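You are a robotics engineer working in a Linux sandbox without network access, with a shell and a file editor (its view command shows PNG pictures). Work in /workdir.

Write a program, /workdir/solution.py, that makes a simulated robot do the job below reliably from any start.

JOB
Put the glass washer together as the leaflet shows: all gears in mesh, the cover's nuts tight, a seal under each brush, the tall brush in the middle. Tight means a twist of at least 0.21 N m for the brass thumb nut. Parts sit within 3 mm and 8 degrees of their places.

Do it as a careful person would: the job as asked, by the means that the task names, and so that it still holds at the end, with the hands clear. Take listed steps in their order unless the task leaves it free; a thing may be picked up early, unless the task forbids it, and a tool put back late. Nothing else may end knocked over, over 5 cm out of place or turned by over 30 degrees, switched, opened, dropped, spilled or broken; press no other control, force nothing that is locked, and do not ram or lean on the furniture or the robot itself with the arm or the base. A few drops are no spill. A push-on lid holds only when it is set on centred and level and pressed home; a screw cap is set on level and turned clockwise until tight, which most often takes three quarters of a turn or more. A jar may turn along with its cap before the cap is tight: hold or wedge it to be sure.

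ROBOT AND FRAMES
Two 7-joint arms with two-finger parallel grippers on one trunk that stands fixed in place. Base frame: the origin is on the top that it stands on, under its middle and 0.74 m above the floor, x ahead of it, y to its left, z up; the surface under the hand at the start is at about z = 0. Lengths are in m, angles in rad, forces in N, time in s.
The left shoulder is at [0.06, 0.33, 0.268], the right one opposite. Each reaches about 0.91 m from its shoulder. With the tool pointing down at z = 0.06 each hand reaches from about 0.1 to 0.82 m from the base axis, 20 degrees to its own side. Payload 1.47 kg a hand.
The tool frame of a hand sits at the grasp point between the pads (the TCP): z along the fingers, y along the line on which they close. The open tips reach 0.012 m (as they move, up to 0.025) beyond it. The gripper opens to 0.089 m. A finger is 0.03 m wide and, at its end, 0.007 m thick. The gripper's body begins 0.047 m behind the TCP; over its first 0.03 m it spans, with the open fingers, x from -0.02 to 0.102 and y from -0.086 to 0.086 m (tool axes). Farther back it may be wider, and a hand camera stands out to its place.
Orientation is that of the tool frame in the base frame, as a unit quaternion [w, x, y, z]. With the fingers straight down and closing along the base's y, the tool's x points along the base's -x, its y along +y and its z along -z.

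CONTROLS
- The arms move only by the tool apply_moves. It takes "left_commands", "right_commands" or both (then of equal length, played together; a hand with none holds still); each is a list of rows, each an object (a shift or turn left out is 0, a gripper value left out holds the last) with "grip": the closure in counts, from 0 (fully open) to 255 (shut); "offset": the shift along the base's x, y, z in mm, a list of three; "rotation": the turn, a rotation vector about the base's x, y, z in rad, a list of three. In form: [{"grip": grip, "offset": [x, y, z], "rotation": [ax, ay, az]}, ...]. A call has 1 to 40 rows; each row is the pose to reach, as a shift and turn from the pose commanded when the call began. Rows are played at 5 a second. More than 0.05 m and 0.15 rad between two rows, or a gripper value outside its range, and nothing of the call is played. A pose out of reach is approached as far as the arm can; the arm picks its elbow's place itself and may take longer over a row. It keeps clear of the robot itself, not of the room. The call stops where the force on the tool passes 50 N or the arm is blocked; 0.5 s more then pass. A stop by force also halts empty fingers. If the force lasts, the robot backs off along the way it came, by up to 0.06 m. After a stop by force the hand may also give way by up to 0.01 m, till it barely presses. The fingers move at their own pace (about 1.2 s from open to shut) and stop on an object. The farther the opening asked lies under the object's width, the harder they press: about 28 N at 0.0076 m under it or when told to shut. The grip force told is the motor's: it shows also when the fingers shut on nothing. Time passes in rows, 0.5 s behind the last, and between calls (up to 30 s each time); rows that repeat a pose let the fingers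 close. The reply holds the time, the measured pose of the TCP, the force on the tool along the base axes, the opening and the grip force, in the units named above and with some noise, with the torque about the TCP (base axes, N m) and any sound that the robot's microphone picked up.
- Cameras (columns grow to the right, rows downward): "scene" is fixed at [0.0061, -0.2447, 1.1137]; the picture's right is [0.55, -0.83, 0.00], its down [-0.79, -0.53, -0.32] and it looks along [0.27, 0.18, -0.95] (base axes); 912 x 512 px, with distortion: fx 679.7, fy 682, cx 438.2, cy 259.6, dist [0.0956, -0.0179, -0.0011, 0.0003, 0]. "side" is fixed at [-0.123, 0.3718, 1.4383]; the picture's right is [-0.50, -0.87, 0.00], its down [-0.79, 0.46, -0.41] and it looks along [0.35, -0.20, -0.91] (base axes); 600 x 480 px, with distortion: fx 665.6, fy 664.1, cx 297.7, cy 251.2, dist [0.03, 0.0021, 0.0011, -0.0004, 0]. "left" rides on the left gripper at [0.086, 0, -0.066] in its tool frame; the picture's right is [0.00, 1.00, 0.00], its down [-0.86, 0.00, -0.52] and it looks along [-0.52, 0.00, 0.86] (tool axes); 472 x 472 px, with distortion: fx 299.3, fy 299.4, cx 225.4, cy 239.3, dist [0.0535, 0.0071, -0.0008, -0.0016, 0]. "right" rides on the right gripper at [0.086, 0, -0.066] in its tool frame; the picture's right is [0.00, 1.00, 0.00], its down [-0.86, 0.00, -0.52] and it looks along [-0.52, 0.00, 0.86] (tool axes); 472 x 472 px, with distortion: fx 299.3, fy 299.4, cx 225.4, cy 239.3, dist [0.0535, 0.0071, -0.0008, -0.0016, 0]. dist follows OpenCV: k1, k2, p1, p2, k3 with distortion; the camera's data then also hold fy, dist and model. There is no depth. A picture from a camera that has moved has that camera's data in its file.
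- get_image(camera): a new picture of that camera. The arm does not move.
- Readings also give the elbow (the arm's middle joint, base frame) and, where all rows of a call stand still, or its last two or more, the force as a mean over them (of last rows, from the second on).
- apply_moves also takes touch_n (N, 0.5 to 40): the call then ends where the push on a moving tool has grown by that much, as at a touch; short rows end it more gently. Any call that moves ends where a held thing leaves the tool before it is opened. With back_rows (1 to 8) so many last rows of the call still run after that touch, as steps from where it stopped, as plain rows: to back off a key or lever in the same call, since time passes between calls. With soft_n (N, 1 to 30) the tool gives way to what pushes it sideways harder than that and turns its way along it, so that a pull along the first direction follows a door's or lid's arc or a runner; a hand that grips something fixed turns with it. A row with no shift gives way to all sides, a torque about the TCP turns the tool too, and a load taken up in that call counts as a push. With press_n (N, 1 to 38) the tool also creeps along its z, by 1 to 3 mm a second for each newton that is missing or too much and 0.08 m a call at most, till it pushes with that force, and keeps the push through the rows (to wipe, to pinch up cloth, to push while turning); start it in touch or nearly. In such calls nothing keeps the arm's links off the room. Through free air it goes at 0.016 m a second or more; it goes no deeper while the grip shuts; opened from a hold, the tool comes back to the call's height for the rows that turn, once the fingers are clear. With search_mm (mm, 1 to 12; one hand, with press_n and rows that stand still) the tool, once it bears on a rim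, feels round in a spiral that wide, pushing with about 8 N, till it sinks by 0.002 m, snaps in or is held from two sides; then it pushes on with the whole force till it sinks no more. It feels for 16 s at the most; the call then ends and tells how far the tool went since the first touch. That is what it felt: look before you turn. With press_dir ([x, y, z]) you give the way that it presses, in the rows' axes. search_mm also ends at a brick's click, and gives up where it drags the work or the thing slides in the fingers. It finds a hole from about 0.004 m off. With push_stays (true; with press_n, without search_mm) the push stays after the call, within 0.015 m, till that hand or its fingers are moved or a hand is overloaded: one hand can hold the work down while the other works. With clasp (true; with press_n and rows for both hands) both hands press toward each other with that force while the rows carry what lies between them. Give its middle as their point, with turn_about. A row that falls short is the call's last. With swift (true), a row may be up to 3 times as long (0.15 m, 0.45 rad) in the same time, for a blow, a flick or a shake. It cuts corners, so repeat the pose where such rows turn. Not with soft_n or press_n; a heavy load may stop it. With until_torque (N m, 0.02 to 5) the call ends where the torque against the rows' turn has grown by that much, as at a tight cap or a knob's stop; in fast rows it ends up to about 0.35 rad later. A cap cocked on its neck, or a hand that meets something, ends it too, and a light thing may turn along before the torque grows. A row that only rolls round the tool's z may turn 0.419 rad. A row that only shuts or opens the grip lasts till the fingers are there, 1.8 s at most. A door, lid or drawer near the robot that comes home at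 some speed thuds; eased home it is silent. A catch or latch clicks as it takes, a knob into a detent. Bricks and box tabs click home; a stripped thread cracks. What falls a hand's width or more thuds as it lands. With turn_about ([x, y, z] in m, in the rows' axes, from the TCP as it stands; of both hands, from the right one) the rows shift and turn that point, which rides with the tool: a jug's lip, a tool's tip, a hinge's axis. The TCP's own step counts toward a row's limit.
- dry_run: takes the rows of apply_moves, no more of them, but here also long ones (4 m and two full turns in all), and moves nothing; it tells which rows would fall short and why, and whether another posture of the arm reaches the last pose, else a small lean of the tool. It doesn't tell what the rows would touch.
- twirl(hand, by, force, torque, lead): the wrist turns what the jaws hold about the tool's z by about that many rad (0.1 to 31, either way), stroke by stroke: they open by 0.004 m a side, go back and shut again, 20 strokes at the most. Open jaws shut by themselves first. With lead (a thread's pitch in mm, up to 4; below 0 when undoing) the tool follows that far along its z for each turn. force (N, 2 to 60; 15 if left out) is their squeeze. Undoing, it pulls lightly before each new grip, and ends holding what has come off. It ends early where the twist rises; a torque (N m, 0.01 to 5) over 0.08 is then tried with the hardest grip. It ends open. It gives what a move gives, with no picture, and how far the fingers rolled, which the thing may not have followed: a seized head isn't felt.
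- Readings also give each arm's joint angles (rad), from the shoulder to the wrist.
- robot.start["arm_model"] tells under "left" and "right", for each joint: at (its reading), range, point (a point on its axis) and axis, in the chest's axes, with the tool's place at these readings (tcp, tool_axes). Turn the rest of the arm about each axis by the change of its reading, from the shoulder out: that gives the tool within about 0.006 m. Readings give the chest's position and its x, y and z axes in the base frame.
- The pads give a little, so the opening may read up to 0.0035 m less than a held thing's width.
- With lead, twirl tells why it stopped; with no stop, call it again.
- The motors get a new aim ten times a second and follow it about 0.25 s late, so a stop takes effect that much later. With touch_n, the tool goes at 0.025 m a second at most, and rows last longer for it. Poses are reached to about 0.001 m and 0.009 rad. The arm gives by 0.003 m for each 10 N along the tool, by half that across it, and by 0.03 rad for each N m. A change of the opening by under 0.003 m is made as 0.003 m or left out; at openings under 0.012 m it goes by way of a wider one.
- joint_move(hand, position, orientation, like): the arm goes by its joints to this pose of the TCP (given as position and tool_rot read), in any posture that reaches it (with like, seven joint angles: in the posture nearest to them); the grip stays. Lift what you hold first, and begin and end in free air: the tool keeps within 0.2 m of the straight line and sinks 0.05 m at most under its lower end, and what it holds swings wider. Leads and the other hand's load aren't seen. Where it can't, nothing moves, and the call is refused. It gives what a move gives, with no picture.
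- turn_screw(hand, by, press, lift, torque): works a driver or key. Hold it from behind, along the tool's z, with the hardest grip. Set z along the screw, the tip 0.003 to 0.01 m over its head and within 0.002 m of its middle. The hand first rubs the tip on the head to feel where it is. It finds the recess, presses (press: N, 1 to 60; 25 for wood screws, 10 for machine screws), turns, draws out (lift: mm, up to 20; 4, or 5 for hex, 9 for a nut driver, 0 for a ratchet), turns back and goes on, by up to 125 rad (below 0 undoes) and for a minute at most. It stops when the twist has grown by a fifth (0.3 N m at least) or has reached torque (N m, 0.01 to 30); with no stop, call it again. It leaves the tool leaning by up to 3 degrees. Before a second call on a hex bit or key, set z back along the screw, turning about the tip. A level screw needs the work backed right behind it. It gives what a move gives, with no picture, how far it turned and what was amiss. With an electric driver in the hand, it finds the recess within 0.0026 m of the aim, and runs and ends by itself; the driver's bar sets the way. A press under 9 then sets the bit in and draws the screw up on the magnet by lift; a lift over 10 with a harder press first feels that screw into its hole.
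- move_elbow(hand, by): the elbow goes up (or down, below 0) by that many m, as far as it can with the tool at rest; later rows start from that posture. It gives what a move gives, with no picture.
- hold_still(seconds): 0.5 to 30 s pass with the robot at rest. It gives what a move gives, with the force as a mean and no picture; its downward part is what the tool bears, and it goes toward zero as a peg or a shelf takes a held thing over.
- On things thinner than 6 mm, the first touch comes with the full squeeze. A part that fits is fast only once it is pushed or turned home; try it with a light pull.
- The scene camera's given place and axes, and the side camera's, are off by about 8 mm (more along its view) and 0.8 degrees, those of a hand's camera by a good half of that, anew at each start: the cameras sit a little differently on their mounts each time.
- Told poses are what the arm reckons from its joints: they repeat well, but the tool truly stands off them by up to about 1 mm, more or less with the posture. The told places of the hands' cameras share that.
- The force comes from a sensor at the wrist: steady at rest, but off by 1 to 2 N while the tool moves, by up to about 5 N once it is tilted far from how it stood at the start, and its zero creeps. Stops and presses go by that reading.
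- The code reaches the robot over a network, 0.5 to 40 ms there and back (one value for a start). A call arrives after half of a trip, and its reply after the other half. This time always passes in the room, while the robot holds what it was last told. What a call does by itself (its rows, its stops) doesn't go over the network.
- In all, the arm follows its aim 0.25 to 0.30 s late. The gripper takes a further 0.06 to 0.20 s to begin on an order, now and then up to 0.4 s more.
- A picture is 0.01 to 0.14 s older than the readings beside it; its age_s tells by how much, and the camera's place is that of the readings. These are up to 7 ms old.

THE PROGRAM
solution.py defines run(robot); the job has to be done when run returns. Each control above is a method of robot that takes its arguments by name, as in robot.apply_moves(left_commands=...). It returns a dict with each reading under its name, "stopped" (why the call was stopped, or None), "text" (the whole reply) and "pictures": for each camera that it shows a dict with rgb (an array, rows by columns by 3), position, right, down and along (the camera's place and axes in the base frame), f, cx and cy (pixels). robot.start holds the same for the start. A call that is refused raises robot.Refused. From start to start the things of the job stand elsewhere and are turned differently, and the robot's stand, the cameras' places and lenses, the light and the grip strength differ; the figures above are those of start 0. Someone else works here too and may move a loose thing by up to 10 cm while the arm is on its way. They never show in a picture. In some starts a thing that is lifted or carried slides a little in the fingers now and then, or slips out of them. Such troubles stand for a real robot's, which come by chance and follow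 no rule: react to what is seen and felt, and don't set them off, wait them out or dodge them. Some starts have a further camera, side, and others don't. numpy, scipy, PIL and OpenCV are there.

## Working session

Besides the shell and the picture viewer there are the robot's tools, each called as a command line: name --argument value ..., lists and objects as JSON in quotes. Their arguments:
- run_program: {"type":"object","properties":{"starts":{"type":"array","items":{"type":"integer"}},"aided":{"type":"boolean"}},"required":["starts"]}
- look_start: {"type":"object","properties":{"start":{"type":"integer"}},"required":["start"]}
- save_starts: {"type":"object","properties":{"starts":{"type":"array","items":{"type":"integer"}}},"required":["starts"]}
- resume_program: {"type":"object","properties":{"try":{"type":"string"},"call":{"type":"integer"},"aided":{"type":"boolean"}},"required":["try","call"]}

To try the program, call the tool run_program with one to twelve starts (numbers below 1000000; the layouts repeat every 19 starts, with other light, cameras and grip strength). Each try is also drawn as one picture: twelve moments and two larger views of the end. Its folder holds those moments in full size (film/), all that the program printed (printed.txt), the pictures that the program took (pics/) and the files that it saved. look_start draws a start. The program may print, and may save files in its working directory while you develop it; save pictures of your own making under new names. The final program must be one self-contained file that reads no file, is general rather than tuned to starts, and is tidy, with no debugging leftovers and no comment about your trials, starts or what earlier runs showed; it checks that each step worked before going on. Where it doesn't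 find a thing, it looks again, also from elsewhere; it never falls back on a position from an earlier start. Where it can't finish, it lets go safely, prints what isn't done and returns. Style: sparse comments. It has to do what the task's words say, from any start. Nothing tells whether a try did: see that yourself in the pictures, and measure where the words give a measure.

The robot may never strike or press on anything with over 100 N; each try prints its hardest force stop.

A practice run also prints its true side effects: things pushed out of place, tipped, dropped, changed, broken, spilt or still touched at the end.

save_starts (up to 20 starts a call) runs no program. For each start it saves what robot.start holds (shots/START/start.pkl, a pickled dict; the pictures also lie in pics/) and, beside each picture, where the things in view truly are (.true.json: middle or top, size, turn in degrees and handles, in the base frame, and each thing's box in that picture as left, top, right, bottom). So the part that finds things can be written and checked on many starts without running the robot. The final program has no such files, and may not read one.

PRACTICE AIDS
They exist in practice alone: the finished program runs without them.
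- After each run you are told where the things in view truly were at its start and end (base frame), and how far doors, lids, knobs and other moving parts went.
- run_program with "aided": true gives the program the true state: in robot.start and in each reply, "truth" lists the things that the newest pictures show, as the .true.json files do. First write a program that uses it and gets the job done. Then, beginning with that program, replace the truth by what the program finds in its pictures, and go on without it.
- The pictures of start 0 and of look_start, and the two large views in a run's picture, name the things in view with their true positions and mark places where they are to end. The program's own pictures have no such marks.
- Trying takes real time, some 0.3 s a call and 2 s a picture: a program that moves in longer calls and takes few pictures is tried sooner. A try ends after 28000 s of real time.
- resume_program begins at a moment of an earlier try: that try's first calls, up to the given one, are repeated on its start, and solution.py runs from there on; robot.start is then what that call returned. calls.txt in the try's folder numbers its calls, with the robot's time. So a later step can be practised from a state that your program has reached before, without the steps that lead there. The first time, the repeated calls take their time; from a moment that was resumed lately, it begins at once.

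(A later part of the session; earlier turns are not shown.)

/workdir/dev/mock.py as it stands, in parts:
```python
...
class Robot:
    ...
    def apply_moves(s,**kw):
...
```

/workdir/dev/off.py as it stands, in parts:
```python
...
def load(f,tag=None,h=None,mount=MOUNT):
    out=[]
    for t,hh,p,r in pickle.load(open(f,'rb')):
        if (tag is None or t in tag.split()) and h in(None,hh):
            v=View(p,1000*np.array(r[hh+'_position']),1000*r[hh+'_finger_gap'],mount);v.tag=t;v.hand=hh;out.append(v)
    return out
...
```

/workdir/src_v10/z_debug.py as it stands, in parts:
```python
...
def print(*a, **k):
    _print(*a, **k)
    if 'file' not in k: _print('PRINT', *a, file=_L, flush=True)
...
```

run_program --starts '[331,332,333,334,335,336,337,338,339,340,341,342]'

```text
start 331: the program ran to its end; ended at 907 s after 605 calls; force stops 0; side effects: none; picture: runs/035_start331/film.png
truly, at the start (base frame, m): glass washer base middle [0.292, 0.034, 0.044], turned -16.0 degrees; gear cover middle [0.4, 0.325, 0.016], turned -91.0 degrees; orange drive pinion middle [0.355, -0.383, 0.013], turned -87.0 degrees; white brush gear middle [0.254, -0.203, 0.048], turned -87.0 degrees; shaft seal middle [0.413, -0.176, 0.01], turned -87.0 degrees; short brush middle [0.213, 0.44, 0.06], turned 94.0 degrees; white brush gear middle [0.259, -0.296, 0.048], turned -87.0 degrees; shaft seal middle [0.416, -0.231, 0.01], turned -87.0 degrees; short brush middle [0.24, 0.328, 0.06], turned -91.0 degrees; white brush gear middle [0.265, -0.388, 0.048], turned -87.0 degrees; shaft seal middle [0.419, -0.286, 0.01], turned -87.0 degrees; short brush middle [0.238, 0.236, 0.06], turned -91.0 degrees; white brush gear middle [0.344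, -0.197, 0.048], turned -87.0 degrees; shaft seal middle [0.422, -0.341, 0.01], turned -87.0 degrees; short brush middle [0.483, -0.182, 0.06], turned -87.0 degrees; white brush gear middle [0.349, -0.29, 0.048], turned -87.0 degrees
truly, at the end (base frame, m): glass washer base middle [0.292, 0.034, 0.044], turned -16.0 degrees; gear cover middle [0.293, 0.034, 0.079], turned 164.0 degrees; orange drive pinion middle [0.39, 0.048, 0.058], turned 81.0 degrees; white brush gear middle [0.241, 0.006, 0.093], turned -10.0 degrees; shaft seal middle [0.242, 0.006, 0.078], turned 136.0 degrees; short brush middle [0.264, 0.085, 0.138], turned 18.0 degrees; white brush gear middle [0.292, 0.034, 0.093], turned -40.0 degrees; shaft seal middle [0.264, 0.085, 0.078], turned -28.0 degrees; short brush middle [0.343, 0.062, 0.138], turned 163.0 degrees; white brush gear middle [0.343, 0.062, 0.093], turned -6.0 degrees; shaft seal middle [0.292, 0.034, 0.094], turned -41.0 degrees; short brush middle [0.241, 0.006, 0.138], turned -137.0 degrees; white brush gear middle [0.32, -0.017, 0.093], turned -70.0 degrees; shaft seal middle [0.343, 0.062, 0.078], turned -43.0 degrees; short brush middle [0.32, -0.017, 0.138], turned -43.0 degrees; white brush gear middle [0.264, 0.085, 0.093], turned -9.0 degrees

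start 332: the program ran to its end; ended at 955 s after 651 calls; force stops 0; side effects: none; picture: runs/035_start332/film.png
truly, at the start (base frame, m): glass washer base middle [0.274, 0.153, 0.044], turned 177.0 degrees; gear cover middle [0.415, 0.419, 0.016], turned -90.0 degrees; orange drive pinion middle [0.327, -0.272, 0.013], turned -89.0 degrees; white brush gear middle [0.235, -0.087, 0.048], turned -89.0 degrees; shaft seal middle [0.395, -0.068, 0.01], turned -89.0 degrees; short brush middle [0.113, 0.445, 0.055], turned -137.0 degrees; white brush gear middle [0.236, -0.18, 0.048], turned -89.0 degrees; shaft seal middle [0.395, -0.123, 0.01], turned -89.0 degrees; short brush middle [0.255, 0.419, 0.06], turned -90.0 degrees; white brush gear middle [0.227, -0.385, 0.043], turned -106.0 degrees; shaft seal middle [0.396, -0.178, 0.01], turned -89.0 degrees; short brush middle [0.255, 0.327, 0.06], turned -90.0 degrees; white brush gear middle [0.325, -0.086, 0.048], turned -89.0 degrees; shaft seal middle [0.397, -0.233, 0.01], turned -89.0 degrees; short brush middle [0.465, -0.077, 0.06], turned -89.0 degrees; white brush gear middle [0.326, -0.179, 0.048], turned -89.0 degrees
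truly, at the end (base frame, m): glass washer base middle [0.274, 0.153, 0.044], turned 177.0 degrees; gear cover middle [0.274, 0.153, 0.079], turned 177.0 degrees; orange drive pinion middle [0.182, 0.117, 0.058], turned -175.0 degrees; white brush gear middle [0.317, 0.192, 0.093], turned -86.0 degrees; shaft seal middle [0.317, 0.192, 0.078], turned 147.0 degrees; short brush middle [0.234, 0.196, 0.138], turned 100.0 degrees; white brush gear middle [0.274, 0.153, 0.093], turned -28.0 degrees; shaft seal middle [0.313, 0.11, 0.078], turned -84.0 degrees; short brush middle [0.317, 0.192, 0.138], turned -123.0 degrees; white brush gear middle [0.23, 0.114, 0.093], turned -51.0 degrees; shaft seal middle [0.274, 0.153, 0.094], turned -36.0 degrees; short brush middle [0.23, 0.115, 0.138], turned -157.0 degrees; white brush gear middle [0.235, 0.196, 0.093], turned -56.0 degrees; shaft seal middle [0.231, 0.115, 0.078], turned -32.0 degrees; short brush middle [0.313, 0.11, 0.138], turned -62.0 degrees; white brush gear middle [0.313, 0.11, 0.093], turned -55.0 degrees

start 333: the program ran to its end; ended at 944 s after 625 calls; force stops 0; side effects: none; picture: runs/035_start333/film.png
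truly, at the start (base frame, m): glass washer base middle [0.243, 0.067, 0.044], turned 21.0 degrees; gear cover middle [0.366, 0.371, 0.016], turned -90.0 degrees; orange drive pinion middle [0.279, -0.326, 0.013], turned -91.0 degrees; white brush gear middle [0.192, -0.139, 0.048], turned -91.0 degrees; shaft seal middle [0.352, -0.124, 0.01], turned -91.0 degrees; short brush middle [0.221, 0.499, 0.06], turned 98.0 degrees; white brush gear middle [0.19, -0.232, 0.048], turned -91.0 degrees; shaft seal middle [0.351, -0.179, 0.01], turned -91.0 degrees; short brush middle [0.206, 0.371, 0.06], turned -90.0 degrees; white brush gear middle [0.189, -0.325, 0.048], turned -91.0 degrees; shaft seal middle [0.35, -0.234, 0.01], turned -91.0 degrees; short brush middle [0.206, 0.279, 0.06], turned -90.0 degrees; white brush gear middle [0.282, -0.14, 0.048], turned -91.0 degrees; shaft seal middle [0.35, -0.289, 0.01], turned -91.0 degrees; short brush middle [0.422, -0.135, 0.06], turned -91.0 degrees; white brush gear middle [0.28, -0.233, 0.048], turned -91.0 degrees
truly, at the end (base frame, m): glass washer base middle [0.243, 0.067, 0.044], turned 21.0 degrees; gear cover middle [0.243, 0.066, 0.079], turned -159.0 degrees; orange drive pinion middle [0.312, 0.136, 0.058], turned 117.0 degrees; white brush gear middle [0.295, 0.043, 0.093], turned -62.0 degrees; shaft seal middle [0.219, 0.014, 0.078], turned 170.0 degrees; short brush middle [0.266, 0.12, 0.138], turned -1.0 degrees; white brush gear middle [0.19, 0.091, 0.093], turned -34.0 degrees; shaft seal middle [0.19, 0.091, 0.078], turned 14.0 degrees; short brush middle [0.19, 0.091, 0.138], turned 171.0 degrees; white brush gear middle [0.266, 0.12, 0.093], turned -31.0 degrees; shaft seal middle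 [0.243, 0.067, 0.094], turned -66.0 degrees; short brush middle [0.295, 0.043, 0.138], turned -129.0 degrees; white brush gear middle [0.219, 0.014, 0.093], turned -63.0 degrees; shaft seal middle [0.267, 0.12, 0.078], turned -19.0 degrees; short brush middle [0.218, 0.013, 0.138], turned 170.0 degrees; white brush gear middle [0.243, 0.066, 0.093], turned -33.0 degrees

start 334: the program ran to its end; ended at 981 s after 656 calls; force stops 0; side effects: none; picture: runs/035_start334/film.png
truly, at the start (base frame, m): glass washer base middle [0.366, 0.013, 0.044], turned -90.0 degrees; gear cover middle [0.398, 0.358, 0.016], turned -81.0 degrees; orange drive pinion middle [0.327, -0.374, 0.013], turned -89.0 degrees; white brush gear middle [0.232, -0.191, 0.048], turned -89.0 degrees; shaft seal middle [0.392, -0.17, 0.01], turned -89.0 degrees; short brush middle [0.204, 0.399, 0.06], turned -157.0 degrees; white brush gear middle [0.235, -0.284, 0.048], turned -89.0 degrees; shaft seal middle [0.393, -0.225, 0.01], turned -89.0 degrees; short brush middle [0.24, 0.333, 0.06], turned -81.0 degrees; white brush gear middle [0.221, -0.476, 0.043], turned 134.0 degrees; shaft seal middle [0.395, -0.28, 0.01], turned -89.0 degrees; short brush middle [0.254, 0.242, 0.06], turned -81.0 degrees; white brush gear middle [0.322, -0.188, 0.048], turned -89.0 degrees; shaft seal middle [0.396, -0.335, 0.01], turned -89.0 degrees; short brush middle [0.462, -0.178, 0.06], turned -89.0 degrees; white brush gear middle [0.325, -0.281, 0.048], turned -89.0 degrees
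truly, at the end (base frame, m): glass washer base middle [0.366, 0.012, 0.044], turned -90.0 degrees; gear cover middle [0.365, 0.012, 0.079], turned -90.0 degrees; orange drive pinion middle [0.407, -0.077, 0.058], turned 62.0 degrees; white brush gear middle [0.325, 0.054, 0.093], turned -32.0 degrees; shaft seal middle [0.325, 0.054, 0.078], turned 165.0 degrees; short brush middle [0.407, 0.054, 0.138], turned 23.0 degrees; white brush gear middle [0.366, 0.012, 0.093], turned -14.0 degrees; shaft seal middle [0.408, 0.053, 0.078], turned -30.0 degrees; short brush middle [0.325, 0.054, 0.138], turned -171.0 degrees; white brush gear middle [0.407, -0.028, 0.093], turned 121.0 degrees; shaft seal middle [0.367, 0.013, 0.094], turned -23.0 degrees; short brush middle [0.407, -0.028, 0.138], turned 159.0 degrees; white brush gear middle [0.325, -0.028, 0.093], turned -60.0 degrees; shaft seal middle [0.408, -0.028, 0.078], turned -19.0 degrees; short brush middle [0.325, -0.028, 0.138], turned -59.0 degrees; white brush gear middle [0.407, 0.053, 0.093], turned -30.0 degrees
Setback: the cover slipped out of the hand
Setback: the seal is not where it was seen

start 335: the program ran to its end; ended at 992 s after 689 calls; force stops 0; side effects: none; picture: runs/035_start335/film.png
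truly, at the start (base frame, m): glass washer base middle [0.31, 0.113, 0.044], turned 169.0 degrees; gear cover middle [0.386, 0.416, 0.016], turned -90.0 degrees; orange drive pinion middle [0.313, -0.281, 0.013], turned -90.0 degrees; white brush gear middle [0.224, -0.094, 0.048], turned -90.0 degrees; shaft seal middle [0.385, -0.078, 0.01], turned -90.0 degrees; white brush gear middle [0.224, -0.187, 0.048], turned -90.0 degrees; shaft seal middle [0.384, -0.133, 0.01], turned -90.0 degrees; short brush middle [0.226, 0.415, 0.06], turned -90.0 degrees; white brush gear middle [0.229, -0.373, 0.043], turned 47.0 degrees; shaft seal middle [0.384, -0.188, 0.01], turned -90.0 degrees; short brush middle [0.226, 0.323, 0.06], turned -90.0 degrees; white brush gear middle [0.314, -0.095, 0.048], turned -90.0 degrees; shaft seal middle [0.383, -0.243, 0.01], turned -90.0 degrees; short brush middle [0.455, -0.089, 0.06], turned -90.0 degrees; white brush gear middle [0.314, -0.188, 0.048], turned -90.0 degrees; shaft seal middle [0.383, -0.298, 0.01], turned -90.0 degrees
truly, at the end (base frame, m): glass washer base middle [0.31, 0.113, 0.044], turned 169.0 degrees; gear cover middle [0.311, 0.111, 0.079], turned 169.0 degrees; white brush gear middle [0.277, 0.161, 0.093], turned -63.0 degrees; short brush middle [0.277, 0.161, 0.138], turned -116.0 degrees; short brush middle [0.358, 0.144, 0.138], turned 130.0 degrees; shaft seal middle [0.31, 0.113, 0.094], turned -66.0 degrees; short brush middle [0.262, 0.081, 0.138], turned -125.0 degrees; short brush middle [0.342, 0.064, 0.138], turned -72.0 degrees; white brush gear middle [0.31, 0.112, 0.093], turned -66.0 degrees; shaft seal middle [0.278, 0.161, 0.078], turned -78.0 degrees; tall brush middle [0.31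, 0.113, 0.174], turned -102.0 degrees; brass thumb nut middle [0.411, 0.093, 0.081], turned 13.0 degrees; brass thumb nut middle [0.209, 0.133, 0.081], turned 50.0 degrees; blue t-shirt middle [0.478, -0.456, 0.049], its own corners (two of the hem, then the upper outer ends) [[0.596, -0.46, 0.007], [0.453, -0.471, 0.006], [0.594, -0.392, 0.006], [0.551, -0.52, 0.006]], the middle of its top edge [0.341, -0.434, 0.009], 12% lying open; washer cover tray middle [0.326, 0.416, 0.015], turned -90.0 degrees; laundry basket middle [0.475, -0.454, 0.04], turned -90.0 degrees
Setback: the gear slipped out of the hand
Setback: the nut slipped out of the hand

start 336: the program ran to its end; ended at 944 s after 642 calls; force stops 0; side effects: none; picture: runs/035_start336/film.png
truly, at the start (base frame, m): glass washer base middle [0.248, 0.125, 0.044], turned 14.0 degrees; gear cover middle [0.357, 0.429, 0.016], turned -87.0 degrees; orange drive pinion middle [0.272, -0.279, 0.013], turned -88.0 degrees; white brush gear middle [0.174, -0.097, 0.048], turned -88.0 degrees; shaft seal middle [0.333, -0.073, 0.01], turned -88.0 degrees; white brush gear middle [0.178, -0.19, 0.048], turned -88.0 degrees; shaft seal middle [0.335, -0.128, 0.01], turned -88.0 degrees; short brush middle [0.197, 0.42, 0.06], turned -87.0 degrees; white brush gear middle [0.182, -0.283, 0.048], turned -88.0 degrees; shaft seal middle [0.338, -0.183, 0.01], turned -88.0 degrees; short brush middle [0.202, 0.329, 0.06], turned -87.0 degrees; white brush gear middle [0.264, -0.093, 0.048], turned -88.0 degrees; shaft seal middle [0.34, -0.238, 0.01], turned -88.0 degrees; short brush middle [0.403, -0.08, 0.06], turned -88.0 degrees; white brush gear middle [0.268, -0.186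, 0.048], turned -88.0 degrees; shaft seal middle [0.343, -0.293, 0.01], turned -88.0 degrees
truly, at the end (base frame, m): glass washer base middle [0.248, 0.125, 0.044], turned 14.0 degrees; gear cover middle [0.249, 0.124, 0.079], turned -166.0 degrees; short brush middle [0.277, 0.175, 0.138], turned 114.0 degrees; white brush gear middle [0.248, 0.125, 0.093], turned -34.0 degrees; shaft seal middle [0.198, 0.155, 0.078], turned -69.0 degrees; short brush middle [0.198, 0.155, 0.138], turned -163.0 degrees; white brush gear middle [0.278, 0.175, 0.093], turned -10.0 degrees; shaft seal middle [0.249, 0.125, 0.094], turned -40.0 degrees; short brush middle [0.297, 0.096, 0.138], turned -132.0 degrees; shaft seal middle [0.278, 0.175, 0.078], turned -15.0 degrees; short brush middle [0.218, 0.075, 0.138], turned 77.0 degrees; tall brush middle [0.249, 0.125, 0.174], turned -73.0 degrees; brass thumb nut middle [0.148, 0.1, 0.081], turned 33.0 degrees; brass thumb nut middle [0.348, 0.15, 0.081], turned 7.0 degrees; blue t-shirt middle [0.428, -0.457, 0.049], its own corners (two of the hem, then the upper outer ends) [[0.546, -0.46, 0.007], [0.403, -0.471, 0.006], [0.543, -0.392, 0.006], [0.501, -0.521, 0.006]], the middle of its top edge [0.291, -0.434, 0.009], 12% lying open; glass washer leaflet middle [0.591, 0.478, 0.133], turned -89.0 degrees
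Setback: the seal is not where it was seen

start 337: the program ran to its end; ended at 947 s after 638 calls; force stops 0; side effects: none; picture: runs/035_start337/film.png
truly, at the start (base frame, m): glass washer base middle [0.293, 0.147, 0.044], turned -91.0 degrees; gear cover middle [0.366, 0.478, 0.016], turned -90.0 degrees; orange drive pinion middle [0.28, -0.234, 0.013], turned -90.0 degrees; white brush gear middle [0.19, -0.048, 0.048], turned -90.0 degrees; shaft seal middle [0.35, -0.031, 0.01], turned -90.0 degrees; white brush gear middle [0.19, -0.141, 0.048], turned -90.0 degrees; shaft seal middle [0.35, -0.086, 0.01], turned -90.0 degrees; short brush middle [0.206, 0.478, 0.06], turned -90.0 degrees; white brush gear middle [0.19, -0.234, 0.048], turned -90.0 degrees; shaft seal middle [0.35, -0.141, 0.01], turned -90.0 degrees; short brush middle [0.206, 0.386, 0.06], turned -90.0 degrees; white brush gear middle [0.28, -0.048, 0.048], turned -90.0 degrees; shaft seal middle [0.35, -0.196, 0.01], turned -90.0 degrees; short brush middle [0.42, -0.041, 0.06], turned -90.0 degrees; white brush gear middle [0.28, -0.141, 0.048], turned -90.0 degrees; shaft seal middle [0.35, -0.251, 0.01], turned -90.0 degrees
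truly, at the end (base frame, m): glass washer base middle [0.293, 0.147, 0.044], turned -92.0 degrees; gear cover middle [0.294, 0.146, 0.079], turned -92.0 degrees; white brush gear middle [0.253, 0.189, 0.093], turned -84.0 degrees; shaft seal middle [0.253, 0.189, 0.078], turned 29.0 degrees; short brush middle [0.335, 0.187, 0.138], turned 109.0 degrees; short brush middle [0.253, 0.189, 0.138], turned -121.0 degrees; shaft seal middle [0.293, 0.147, 0.094], turned -59.0 degrees; short brush middle [0.251, 0.108, 0.138], turned 178.0 degrees; short brush middle [0.332, 0.105, 0.138], turned -62.0 degrees; white brush gear middle [0.293, 0.147, 0.093], turned -55.0 degrees; tall brush middle [0.293, 0.146, 0.174], turned -91.0 degrees; brass thumb nut middle [0.296, 0.25, 0.081], turned 25.0 degrees; brass thumb nut middle [0.29, 0.044, 0.081], turned 25.0 degrees; blue t-shirt middle [0.428, -0.407, 0.049], its own corners (two of the hem, then the upper outer ends) [[0.546, -0.41, 0.007], [0.403, -0.421, 0.006], [0.543, -0.342, 0.006], [0.501, -0.47, 0.006]], the middle of its top edge [0.291, -0.384, 0.009], 12% lying open; laundry basket middle [0.425, -0.404, 0.04], turned -90.0 degrees; washer cover tray middle [0.306, 0.478, 0.015], turned -90.0 degrees
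Setback: the seal is not where it was seen

start 338: the program ran to its end; ended at 977 s after 654 calls; force stops 1, the hardest at 50 N; side effects: none; picture: runs/035_start338/film.png
truly, at the start (base frame, m): glass washer base middle [0.233, 0.019, 0.044], turned -176.0 degrees; gear cover middle [0.36, 0.308, 0.016], turned -95.0 degrees; orange drive pinion middle [0.29, -0.371, 0.013], turned -86.0 degrees; white brush gear middle [0.189, -0.191, 0.048], turned -86.0 degrees; shaft seal middle [0.347, -0.163, 0.01], turned -86.0 degrees; short brush middle [0.165, 0.419, 0.06], turned 84.0 degrees; white brush gear middle [0.195, -0.284, 0.048], turned -86.0 degrees; shaft seal middle [0.351, -0.218, 0.01], turned -86.0 degrees; short brush middle [0.201, 0.322, 0.06], turned -95.0 degrees; white brush gear middle [0.138, -0.483, 0.043], turned -62.0 degrees; shaft seal middle [0.354, -0.273, 0.01], turned -86.0 degrees; short brush middle [0.193, 0.23, 0.06], turned -95.0 degrees; white brush gear middle [0.278, -0.185, 0.048], turned -86.0 degrees; shaft seal middle [0.358, -0.328, 0.01], turned -86.0 degrees; short brush middle [0.418, -0.169, 0.06], turned -86.0 degrees; white brush gear middle [0.284, -0.278, 0.048], turned -86.0 degrees
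truly, at the end (base frame, m): glass washer base middle [0.233, 0.019, 0.044], turned -176.0 degrees; gear cover middle [0.233, 0.018, 0.079], turned -176.0 degrees; orange drive pinion middle [0.147, -0.029, 0.058], turned 177.0 degrees; white brush gear middle [0.271, 0.062, 0.093], turned -57.0 degrees; shaft seal middle [0.271, 0.063, 0.078], turned 157.0 degrees; short brush middle [0.271, 0.063, 0.138], turned -2.0 degrees; white brush gear middle [0.233, 0.019, 0.093], turned -67.0 degrees; shaft seal middle [0.277, -0.019, 0.078], turned -8.0 degrees; short brush middle [0.189, 0.057, 0.138], turned -151.0 degrees; white brush gear middle [0.195, -0.025, 0.093], turned -93.0 degrees; shaft seal middle [0.233, 0.019, 0.094], turned -22.0 degrees; short brush middle [0.276, -0.019, 0.138], turned -121.0 degrees; white brush gear middle [0.189, 0.057, 0.093], turned -57.0 degrees; shaft seal middle [0.195, -0.025, 0.078], turned -24.0 degrees; short brush middle [0.195, -0.026, 0.138], turned -172.0 degrees; white brush gear middle [0.276, -0.019, 0.093], turned 3.0 degrees
Setback: stopped in row 2 (right hand): the force on the tool passed its limit at 50 N (the readings are from after the stop); the commanded pose is now the measured one

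start 339: the program ran to its end; ended at 933 s after 625 calls; force stops 0; side effects: none; picture: runs/035_start339/film.png
truly, at the start (base frame, m): glass washer base middle [0.34, -0.074, 0.044], turned -95.0 degrees; gear cover middle [0.415, 0.219, 0.016], turned -90.0 degrees; orange drive pinion middle [0.33, -0.484, 0.013], turned -90.0 degrees; white brush gear middle [0.24, -0.298, 0.048], turned -90.0 degrees; shaft seal middle [0.4, -0.281, 0.01], turned -90.0 degrees; short brush middle [0.09, 0.207, 0.055], turned 55.0 degrees; white brush gear middle [0.24, -0.391, 0.048], turned -90.0 degrees; shaft seal middle [0.4, -0.336, 0.01], turned -90.0 degrees; short brush middle [0.283, 0.283, 0.06], turned 93.0 degrees; shaft seal middle [0.4, -0.391, 0.01], turned -90.0 degrees; short brush middle [0.255, 0.127, 0.06], turned -90.0 degrees; white brush gear middle [0.33, -0.298, 0.048], turned -90.0 degrees; shaft seal middle [0.4, -0.446, 0.01], turned -90.0 degrees; short brush middle [0.47, -0.291, 0.06], turned -90.0 degrees; white brush gear middle [0.33, -0.391, 0.048], turned -90.0 degrees; shaft seal middle [0.4, -0.501, 0.01], turned -90.0 degrees
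truly, at the end (base frame, m): glass washer base middle [0.34, -0.074, 0.044], turned -95.0 degrees; gear cover middle [0.34, -0.075, 0.079], turned -95.0 degrees; orange drive pinion middle [0.373, -0.167, 0.058], turned 3.0 degrees; white brush gear middle [0.295, -0.112, 0.093], turned -28.0 degrees; shaft seal middle [0.303, -0.03, 0.078], turned 170.0 degrees; short brush middle [0.385, -0.037, 0.138], turned -35.0 degrees; white brush gear middle [0.384, -0.037, 0.093], turned 2.0 degrees; shaft seal middle [0.385, -0.037, 0.078], turned -36.0 degrees; short brush middle [0.303, -0.03, 0.138], turned 28.0 degrees; shaft seal middle [0.34, -0.074, 0.094], turned -34.0 degrees; short brush middle [0.295, -0.111, 0.138], turned -95.0 degrees; white brush gear middle [0.303, -0.03, 0.093], turned -27.0 degrees; shaft seal middle [0.378, -0.118, 0.078], turned -95.0 degrees; short brush middle [0.377, -0.119, 0.138], turned -65.0 degrees; white brush gear middle [0.34, -0.074, 0.093], turned -29.0 degrees; shaft seal middle [0.295, -0.111, 0.078], turned -100.0 degrees

start 340: the program ran to its end; ended at 940 s after 642 calls; force stops 0; side effects: none; picture: runs/035_start340/film.png
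truly, at the start (base frame, m): glass washer base middle [0.283, 0.009, 0.044], turned 154.0 degrees; gear cover middle [0.399, 0.32, 0.016], turned -91.0 degrees; orange drive pinion middle [0.33, -0.384, 0.013], turned -90.0 degrees; white brush gear middle [0.24, -0.198, 0.048], turned -90.0 degrees; shaft seal middle [0.4, -0.181, 0.01], turned -90.0 degrees; short brush middle [0.205, 0.422, 0.06], turned 23.0 degrees; white brush gear middle [0.24, -0.291, 0.048], turned -90.0 degrees; shaft seal middle [0.4, -0.236, 0.01], turned -90.0 degrees; short brush middle [0.239, 0.322, 0.06], turned -91.0 degrees; white brush gear middle [0.246, -0.482, 0.043], turned -124.0 degrees; shaft seal middle [0.4, -0.291, 0.01], turned -90.0 degrees; short brush middle [0.238, 0.23, 0.06], turned -91.0 degrees; white brush gear middle [0.33, -0.198, 0.048], turned -90.0 degrees; shaft seal middle [0.4, -0.346, 0.01], turned -90.0 degrees; short brush middle [0.47, -0.191, 0.06], turned -90.0 degrees; white brush gear middle [0.33, -0.291, 0.048], turned -90.0 degrees
truly, at the end (base frame, m): glass washer base middle [0.283, 0.009, 0.044], turned 153.0 degrees; gear cover middle [0.283, 0.008, 0.079], turned 153.0 degrees; white brush gear middle [0.265, 0.064, 0.093], turned -24.0 degrees; short brush middle [0.265, 0.064, 0.138], turned -64.0 degrees; white brush gear middle [0.283, 0.009, 0.093], turned -17.0 degrees; short brush middle [0.338, 0.028, 0.138], turned 154.0 degrees; shaft seal middle [0.284, 0.009, 0.094], turned -26.0 degrees; short brush middle [0.228, -0.009, 0.138], turned -147.0 degrees; short brush middle [0.301, -0.046, 0.138], turned -56.0 degrees; shaft seal middle [0.265, 0.064, 0.078], turned -87.0 degrees; tall brush middle [0.284, 0.009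, 0.174], turned -56.0 degrees; brass thumb nut middle [0.375, -0.037, 0.081], turned 0.0 degrees; brass thumb nut middle [0.191, 0.055, 0.081], turned 23.0 degrees; washer gear tray middle [0.355, -0.291, 0.015], turned -90.0 degrees; washer cover tray middle [0.339, 0.32, 0.015], turned -91.0 degrees; glass washer leaflet middle [0.629, 0.315, 0.133], turned -90.0 degrees
Setback: the seal is not where it was seen

start 341: the program ran to its end; ended at 956 s after 631 calls; force stops 0; side effects: none; picture: runs/035_start341/film.png
truly, at the start (base frame, m): glass washer base middle [0.359, 0.131, 0.044], turned 175.0 degrees; gear cover middle [0.391, 0.458, 0.016], turned -81.0 degrees; orange drive pinion middle [0.355, -0.276, 0.013], turned -88.0 degrees; white brush gear middle [0.258, -0.094, 0.048], turned -88.0 degrees; shaft seal middle [0.418, -0.071, 0.01], turned -88.0 degrees; short brush middle [0.138, 0.494, 0.055], turned -27.0 degrees; white brush gear middle [0.262, -0.187, 0.048], turned -88.0 degrees; shaft seal middle [0.42, -0.126, 0.01], turned -88.0 degrees; short brush middle [0.233, 0.432, 0.06], turned -81.0 degrees; white brush gear middle [0.265, -0.28, 0.048], turned -88.0 degrees; shaft seal middle [0.422, -0.181, 0.01], turned -88.0 degrees; short brush middle [0.248, 0.341, 0.06], turned -81.0 degrees; white brush gear middle [0.348, -0.09, 0.048], turned -88.0 degrees; shaft seal middle [0.424, -0.236, 0.01], turned -88.0 degrees; short brush middle [0.488, -0.078, 0.06], turned -88.0 degrees; white brush gear middle [0.352, -0.183, 0.048], turned -88.0 degrees
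truly, at the end (base frame, m): glass washer base middle [0.359, 0.131, 0.044], turned 175.0 degrees; gear cover middle [0.36, 0.131, 0.079], turned 175.0 degrees; short brush middle [0.322, 0.176, 0.138], turned -152.0 degrees; white brush gear middle [0.359, 0.13, 0.093], turned -59.0 degrees; short brush middle [0.404, 0.168, 0.138], turned 124.0 degrees; shaft seal middle [0.359, 0.131, 0.094], turned -57.0 degrees; short brush middle [0.314, 0.094, 0.138], turned -136.0 degrees; white brush gear middle [0.322, 0.175, 0.093], turned -58.0 degrees; short brush middle [0.397, 0.086, 0.138], turned -120.0 degrees; shaft seal middle [0.322, 0.175, 0.078], turned -69.0 degrees; tall brush middle [0.359, 0.13, 0.174], turned -68.0 degrees; brass thumb nut middle [0.257, 0.14, 0.081], turned 19.0 degrees; brass thumb nut middle [0.462, 0.121, 0.081], turned -17.0 degrees; blue t-shirt middle [0.478, -0.457, 0.049], its own corners (two of the hem, then the upper outer ends) [[0.596, -0.46, 0.007], [0.453, -0.471, 0.006], [0.593, -0.392, 0.006], [0.551, -0.521, 0.006]], the middle of its top edge [0.341, -0.434, 0.009], 12% lying open; washer cover tray middle [0.331, 0.448, 0.015], turned -81.0 degrees; laundry basket middle [0.475, -0.454, 0.04], turned -90.0 degrees
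Setback: the short brush slipped out of the hand

start 342: the program ran to its end; ended at 956 s after 655 calls; force stops 0; side effects: none; picture: runs/035_start342/film.png
truly, at the start (base frame, m): glass washer base middle [0.28, 0.054, 0.044], turned 173.0 degrees; gear cover middle [0.386, 0.338, 0.016], turned -85.0 degrees; orange drive pinion middle [0.319, -0.383, 0.013], turned -92.0 degrees; white brush gear middle [0.234, -0.194, 0.048], turned -92.0 degrees; shaft seal middle [0.394, -0.182, 0.01], turned -92.0 degrees; short brush middle [0.219, 0.416, 0.06], turned -85.0 degrees; white brush gear middle [0.232, -0.287, 0.048], turned -92.0 degrees; shaft seal middle [0.393, -0.237, 0.01], turned -92.0 degrees; short brush middle [0.227, 0.324, 0.06], turned -85.0 degrees; white brush gear middle [0.229, -0.38, 0.048], turned -92.0 degrees; shaft seal middle [0.392, -0.292, 0.01], turned -92.0 degrees; short brush middle [0.235, 0.233, 0.06], turned -85.0 degrees; white brush gear middle [0.324, -0.197, 0.048], turned -92.0 degrees; shaft seal middle [0.39, -0.347, 0.01], turned -92.0 degrees; short brush middle [0.464, -0.194, 0.06], turned -92.0 degrees; white brush gear middle [0.322, -0.29, 0.048], turned -92.0 degrees
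truly, at the end (base frame, m): glass washer base middle [0.28, 0.054, 0.044], turned 173.0 degrees; gear cover middle [0.28, 0.053, 0.079], turned 173.0 degrees; orange drive pinion middle [0.187, 0.024, 0.058], turned -80.0 degrees; white brush gear middle [0.244, 0.1, 0.093], turned -37.0 degrees; shaft seal middle [0.326, 0.09, 0.078], turned 143.0 degrees; short brush middle [0.244, 0.1, 0.138], turned -152.0 degrees; white brush gear middle [0.316, 0.008, 0.093], turned -37.0 degrees; shaft seal middle [0.316, 0.008, 0.078], turned -13.0 degrees; short brush middle [0.326, 0.09, 0.138], turned 178.0 degrees; white brush gear middle [0.234, 0.018, 0.093], turned -2.0 degrees; shaft seal middle [0.28, 0.054, 0.094], turned -38.0 degrees; short brush middle [0.234, 0.019, 0.138], turned -152.0 degrees; white brush gear middle [0.326, 0.09, 0.093], turned -66.0 degrees; shaft seal middle [0.234, 0.019, 0.078], turned -39.0 degrees; short brush middle [0.315, 0.008, 0.138], turned -69.0 degrees; white brush gear middle [0.28, 0.053, 0.093], turned -25.0 degrees
Setback: the nut slipped out of the hand
```

```bash
cd /workdir && cp solution.py solution_v11.py && cp -r src src_v11 && cat dev/ends.py && python dev/ends.py 035 && ls runs/035_start338 runs/035_start338/film && grep -n -i "limit" runs/035_start338/calls.txt | cut -c1-300
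```

```text
import cv2,glob,sys,numpy as np
ims=[]
for d in sorted(glob.glob(f'/workdir/runs/{sys.argv[1]}_start*')):
    i=cv2.imread(sorted(glob.glob(d+'/film/*.png'))[-1]);i=cv2.resize(i[70:290,170:430],None,fx=1.4,fy=1.4,interpolation=cv2.INTER_CUBIC)
    cv2.putText(i,d.split('start')[1],(4,18),0,.6,(0,255,255),2);ims.append(i)
while len(ims)%4: ims.append(ims[0]*0)
cv2.imwrite('/tmp/a.png',np.vstack([np.hstack(ims[k:k+4]) for k in range(0,len(ims),4)]))
runs/035_start338:
calls.txt
film
film.png
pics
printed.txt
solution.py

runs/035_start338/film:
00_0s.png
01_37s.png
02_92s.png
03_129s.png
04_184s.png
05_257s.png
06_317s.png
07_437s.png
08_602s.png
09_746s.png
10_873s.png
11_977s.png
```

View /tmp/a.png

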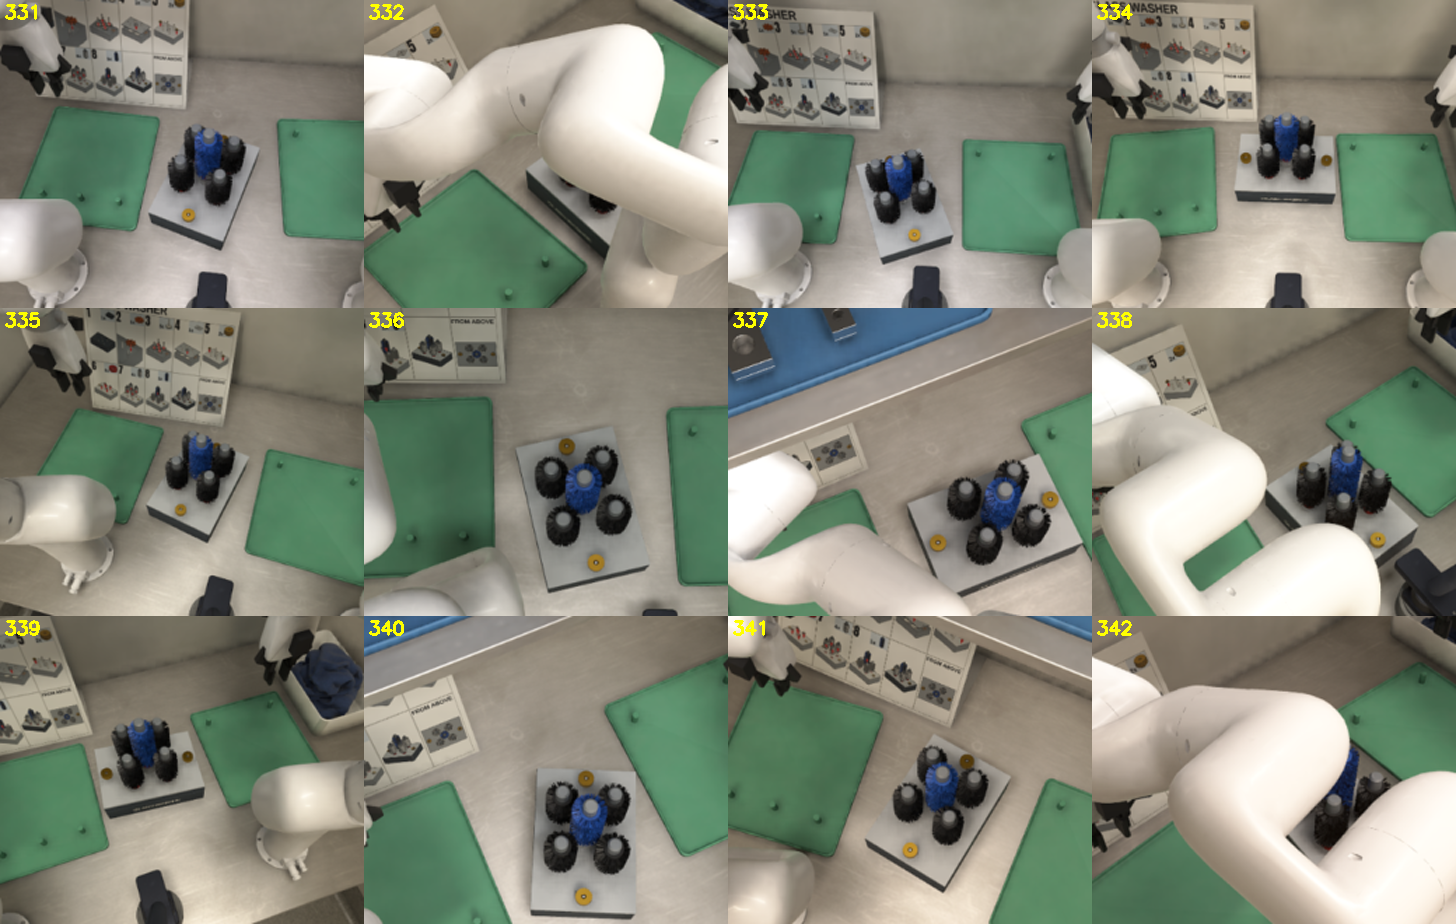

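```bash
cd /workdir && head -5 runs/035_start338/calls.txt | cut -c1-250; grep -n -i -E "force|stop" runs/035_start338/calls.txt | cut -c1-200 | head -20; cat runs/035_start338/printed.txt; ls runs/035_start338/pics | wc -l; ls runs/035_start332/pics | tail -8;  python - <<E
import cv2,glob,numpy as np
ims=[]
for s in (332,342):
    i=cv2.imread(f'/workdir/runs/035_start{s}/film.png');print(i.shape)
E
```

```text
1 1.4 s joint_move
2 2.9 s joint_move
3 6.1 s joint_move
4 8.3 s joint_move
5 10.6 s joint_move
Setback: stopped in row 2 (right hand): the force on the tool passed its limit at 50 N (the readings are from after the stop); the commanded pose is now the measured one
118
671_left.json
671_left.png
680_left.json
680_left.png
691_right.json
691_right.png
700_right.json
700_right.png
(1000, 1280, 3)
(1000, 1280, 3)
```

View /workdir/runs/035_start332/film.png

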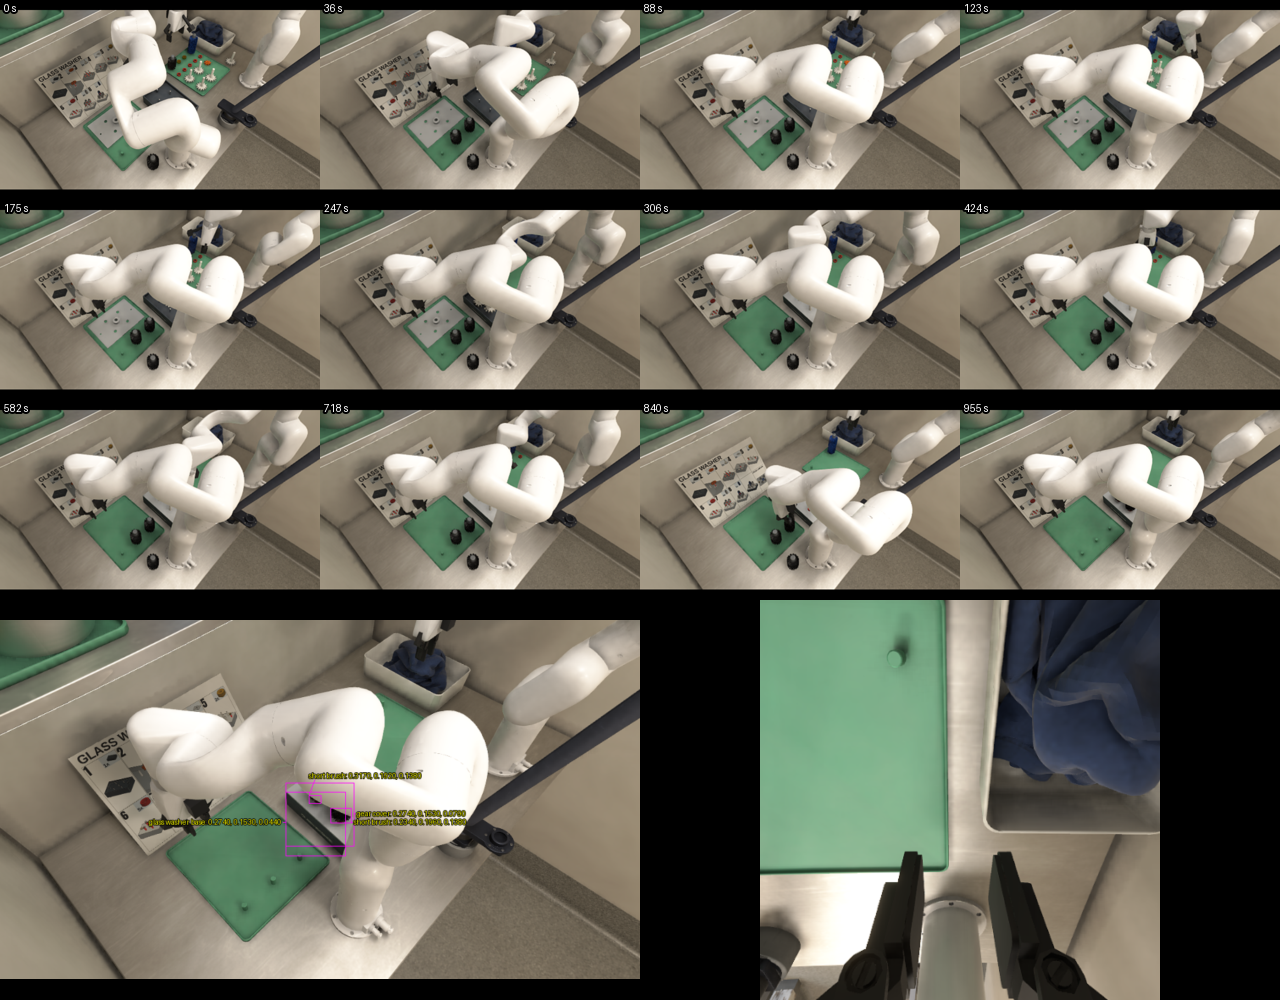

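View /workdir/runs/035_start342/film.png

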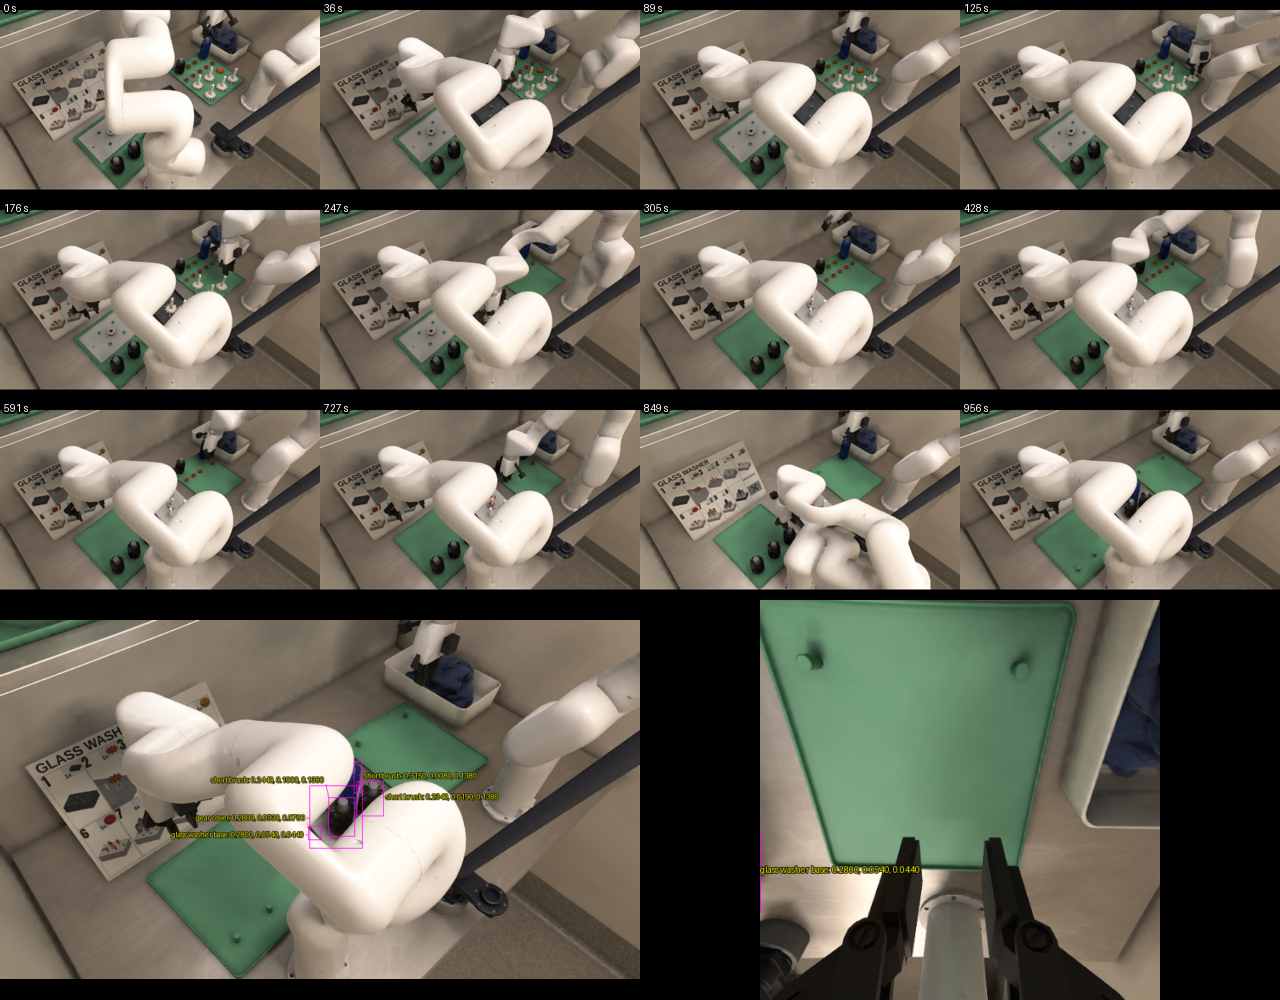

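```bash
cd /workdir && cmp solution.py solution_v11.py && python - <<E
import glob,json,numpy as np,cv2
fs=sorted(glob.glob('/workdir/runs/035_start338/pics/*.json'))
print(' | '.join('%s %s'%(f.split('/')[-1][:5],(np.array(json.load(open(f))['position'])*1000).round().astype(int).tolist()) for f in fs[-30:]))
E
awk '{printf "%s", ($4=="apply_moves"?"a":$4=="joint_move"?"J":$4=="get_image"?"[P"$1"@"$2"]":"h")}' runs/035_start338/calls.txt | tail -c 900
```

```text
190_r [229, 134, 252] | 201_l [446, 301, 145] | 211_l [239, -68, 251] | 221_r [482, -363, 141] | 231_r [399, 86, 209] | 296_r [473, -329, 120] | 305_r [227, 44, 188] | 388_r [443, -313, 136] | 396_r [220, 58, 258] | 428_l [327, 19, 365] | 434_r [377, -65, 341] | 453_r [210, 60, 239] | 458_r [441, -273, 136] | 466_r [272, 97, 258] | 497_r [438, -218, 136] | 504_r [294, 66, 258] | 533_r [262, -170, 137] | 542_r [303, 143, 260] | 569_r [393, -326, 160] | 578_r [191, 122, 282] | 619_r [330, -118, 215] | 627_r [240, 67, 332] | 638_l [281, 180, 214] | 646_l [332, -104, 330] | 655_l [303, 322, 214] | 662_l [246, -27, 330] | 672_l [254, 470, 214] | 679_l [328, -20, 330] | 690_r [449, -358, 320] | 700_r [243, 38, 474]
5@199.9]aaaaaJah[P134@213.6]aaaaaJah[P143@226.5]aaaaaJah[P152@240.2]aaaaaJah[P161@252.6]aaaaaJJah[P171@267.1]aaaaaJah[P180@279.1]aaaaJJah[P189@298.2]aaaaaJah[P198@311.1]aaaaaaaaaaaaaaaaaaaaaaaaaaaaaaaaaaaaaaaaaaaaaaaaaaaaaaaJah[P257@415.4]aaaaaJah[P266@428.1]aaaaJJaaaaaaaaaaaaaaaaaaaaaaaaaaaaaaaaaaaaaaaaaaaaaaaaaaaaaaaaaaaaaaaaaaaaJah[P344@551.3]aaaaaJh[P352@562.2]aaaaaaaaaaaaaaaaaaaaaaaaaaJJah[P383@599.4]JJah[P388@606.8]Jaaaaaaaaaaaaaaaah[P407@630.7]Jah[P411@639.0]aaaaaJh[P419@649.6]aaaaaaaaaaaaaaaaaaaaaaaaaaJah[P449@687.3]aaaaJh[P456@696.3]aaaaaaaaaaaaaaaaaaaaaaaaJah[P484@734.0]aaaaaJh[P492@746.4]aaaaaaaaaaaaaaaaaaaaaaaJah[P519@782.1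]aaaaaJh[P527@793.0]aaaaJaaaaaaaaaaaaaaaaaaaaaaaaaaaaaaaJah[P567@837.3]aaaaaJh[P575@849.2]aaaaaJaJah[P586@866.5]aaaaJh[P593@876.2]aaaaaJah[P602@893.0]aaaaJh[P609@903.3]aaaaaJah[P618@919.6]aaaaJh[P625@930.1]aaaaaJaJah[P636@949.2]aaaaaJJah[P646@963.7]aaaaaaJa
```

```bash
cd /workdir && cat > dev/peek.py <<'E'
def run(robot):
    print(robot.start['text'][:700])
    rows = [{'offset': [0, 0, 10 * k], 'rotation': [.11 * k, 0, 0]} for k in range(1, 7)]
    robot.apply_moves(right_commands=rows)
    r = robot.get_image(camera='right')
    for t in r.get('truth', []):
        if 'nut' in t['name'] or 'tall' in t['name']:
            print(t)
    rows = [{'offset': [0, 0, 10 * k], 'rotation': [-.11 * k, 0, 0]} for k in range(1, 7)]
    robot.apply_moves(left_commands=rows)
    r = robot.get_image(camera='left')
    for t in r.get('truth', []):
        if 'nut' in t['name'] or 'tall' in t['name']:
            print(t)
E
cp dev/peek.py solution.py
```

```text
(no output)
```

resume_program --try "035_start332" --call 651 --aided true

```text
refused: call: 1 to 648 in that try
```

```bash
cd /workdir && cp solution_v11.py solution.py
```

```text
(no output)
```

```bash
cd /workdir && tail -8 runs/035_start332/calls.txt && cat > dev/peek.py <<'E'
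def run(robot):
    print(robot.start['text'][:600])
    robot.apply_moves(right_commands=[{'offset': [0, 0, 12 * k]} for k in range(1, 5)] + [{'offset': [8 * k, -14 * k, 48]} for k in range(1, 6)])
    for camera in ('right', 'side'):
        for t in robot.get_image(camera=camera).get('truth', []):
            if 'nut' in t['name'] or 'tall' in t['name']:
                print(camera, t['name'], t['centre'])
E
cp dev/peek.py solution.py
```

```text
641 942.7 s hold_still
642 942.7 s get_image
643 944.3 s apply_moves
644 948.3 s apply_moves
645 950.2 s apply_moves
646 951.2 s apply_moves
647 951.9 s apply_moves
648 954.9 s joint_move
```

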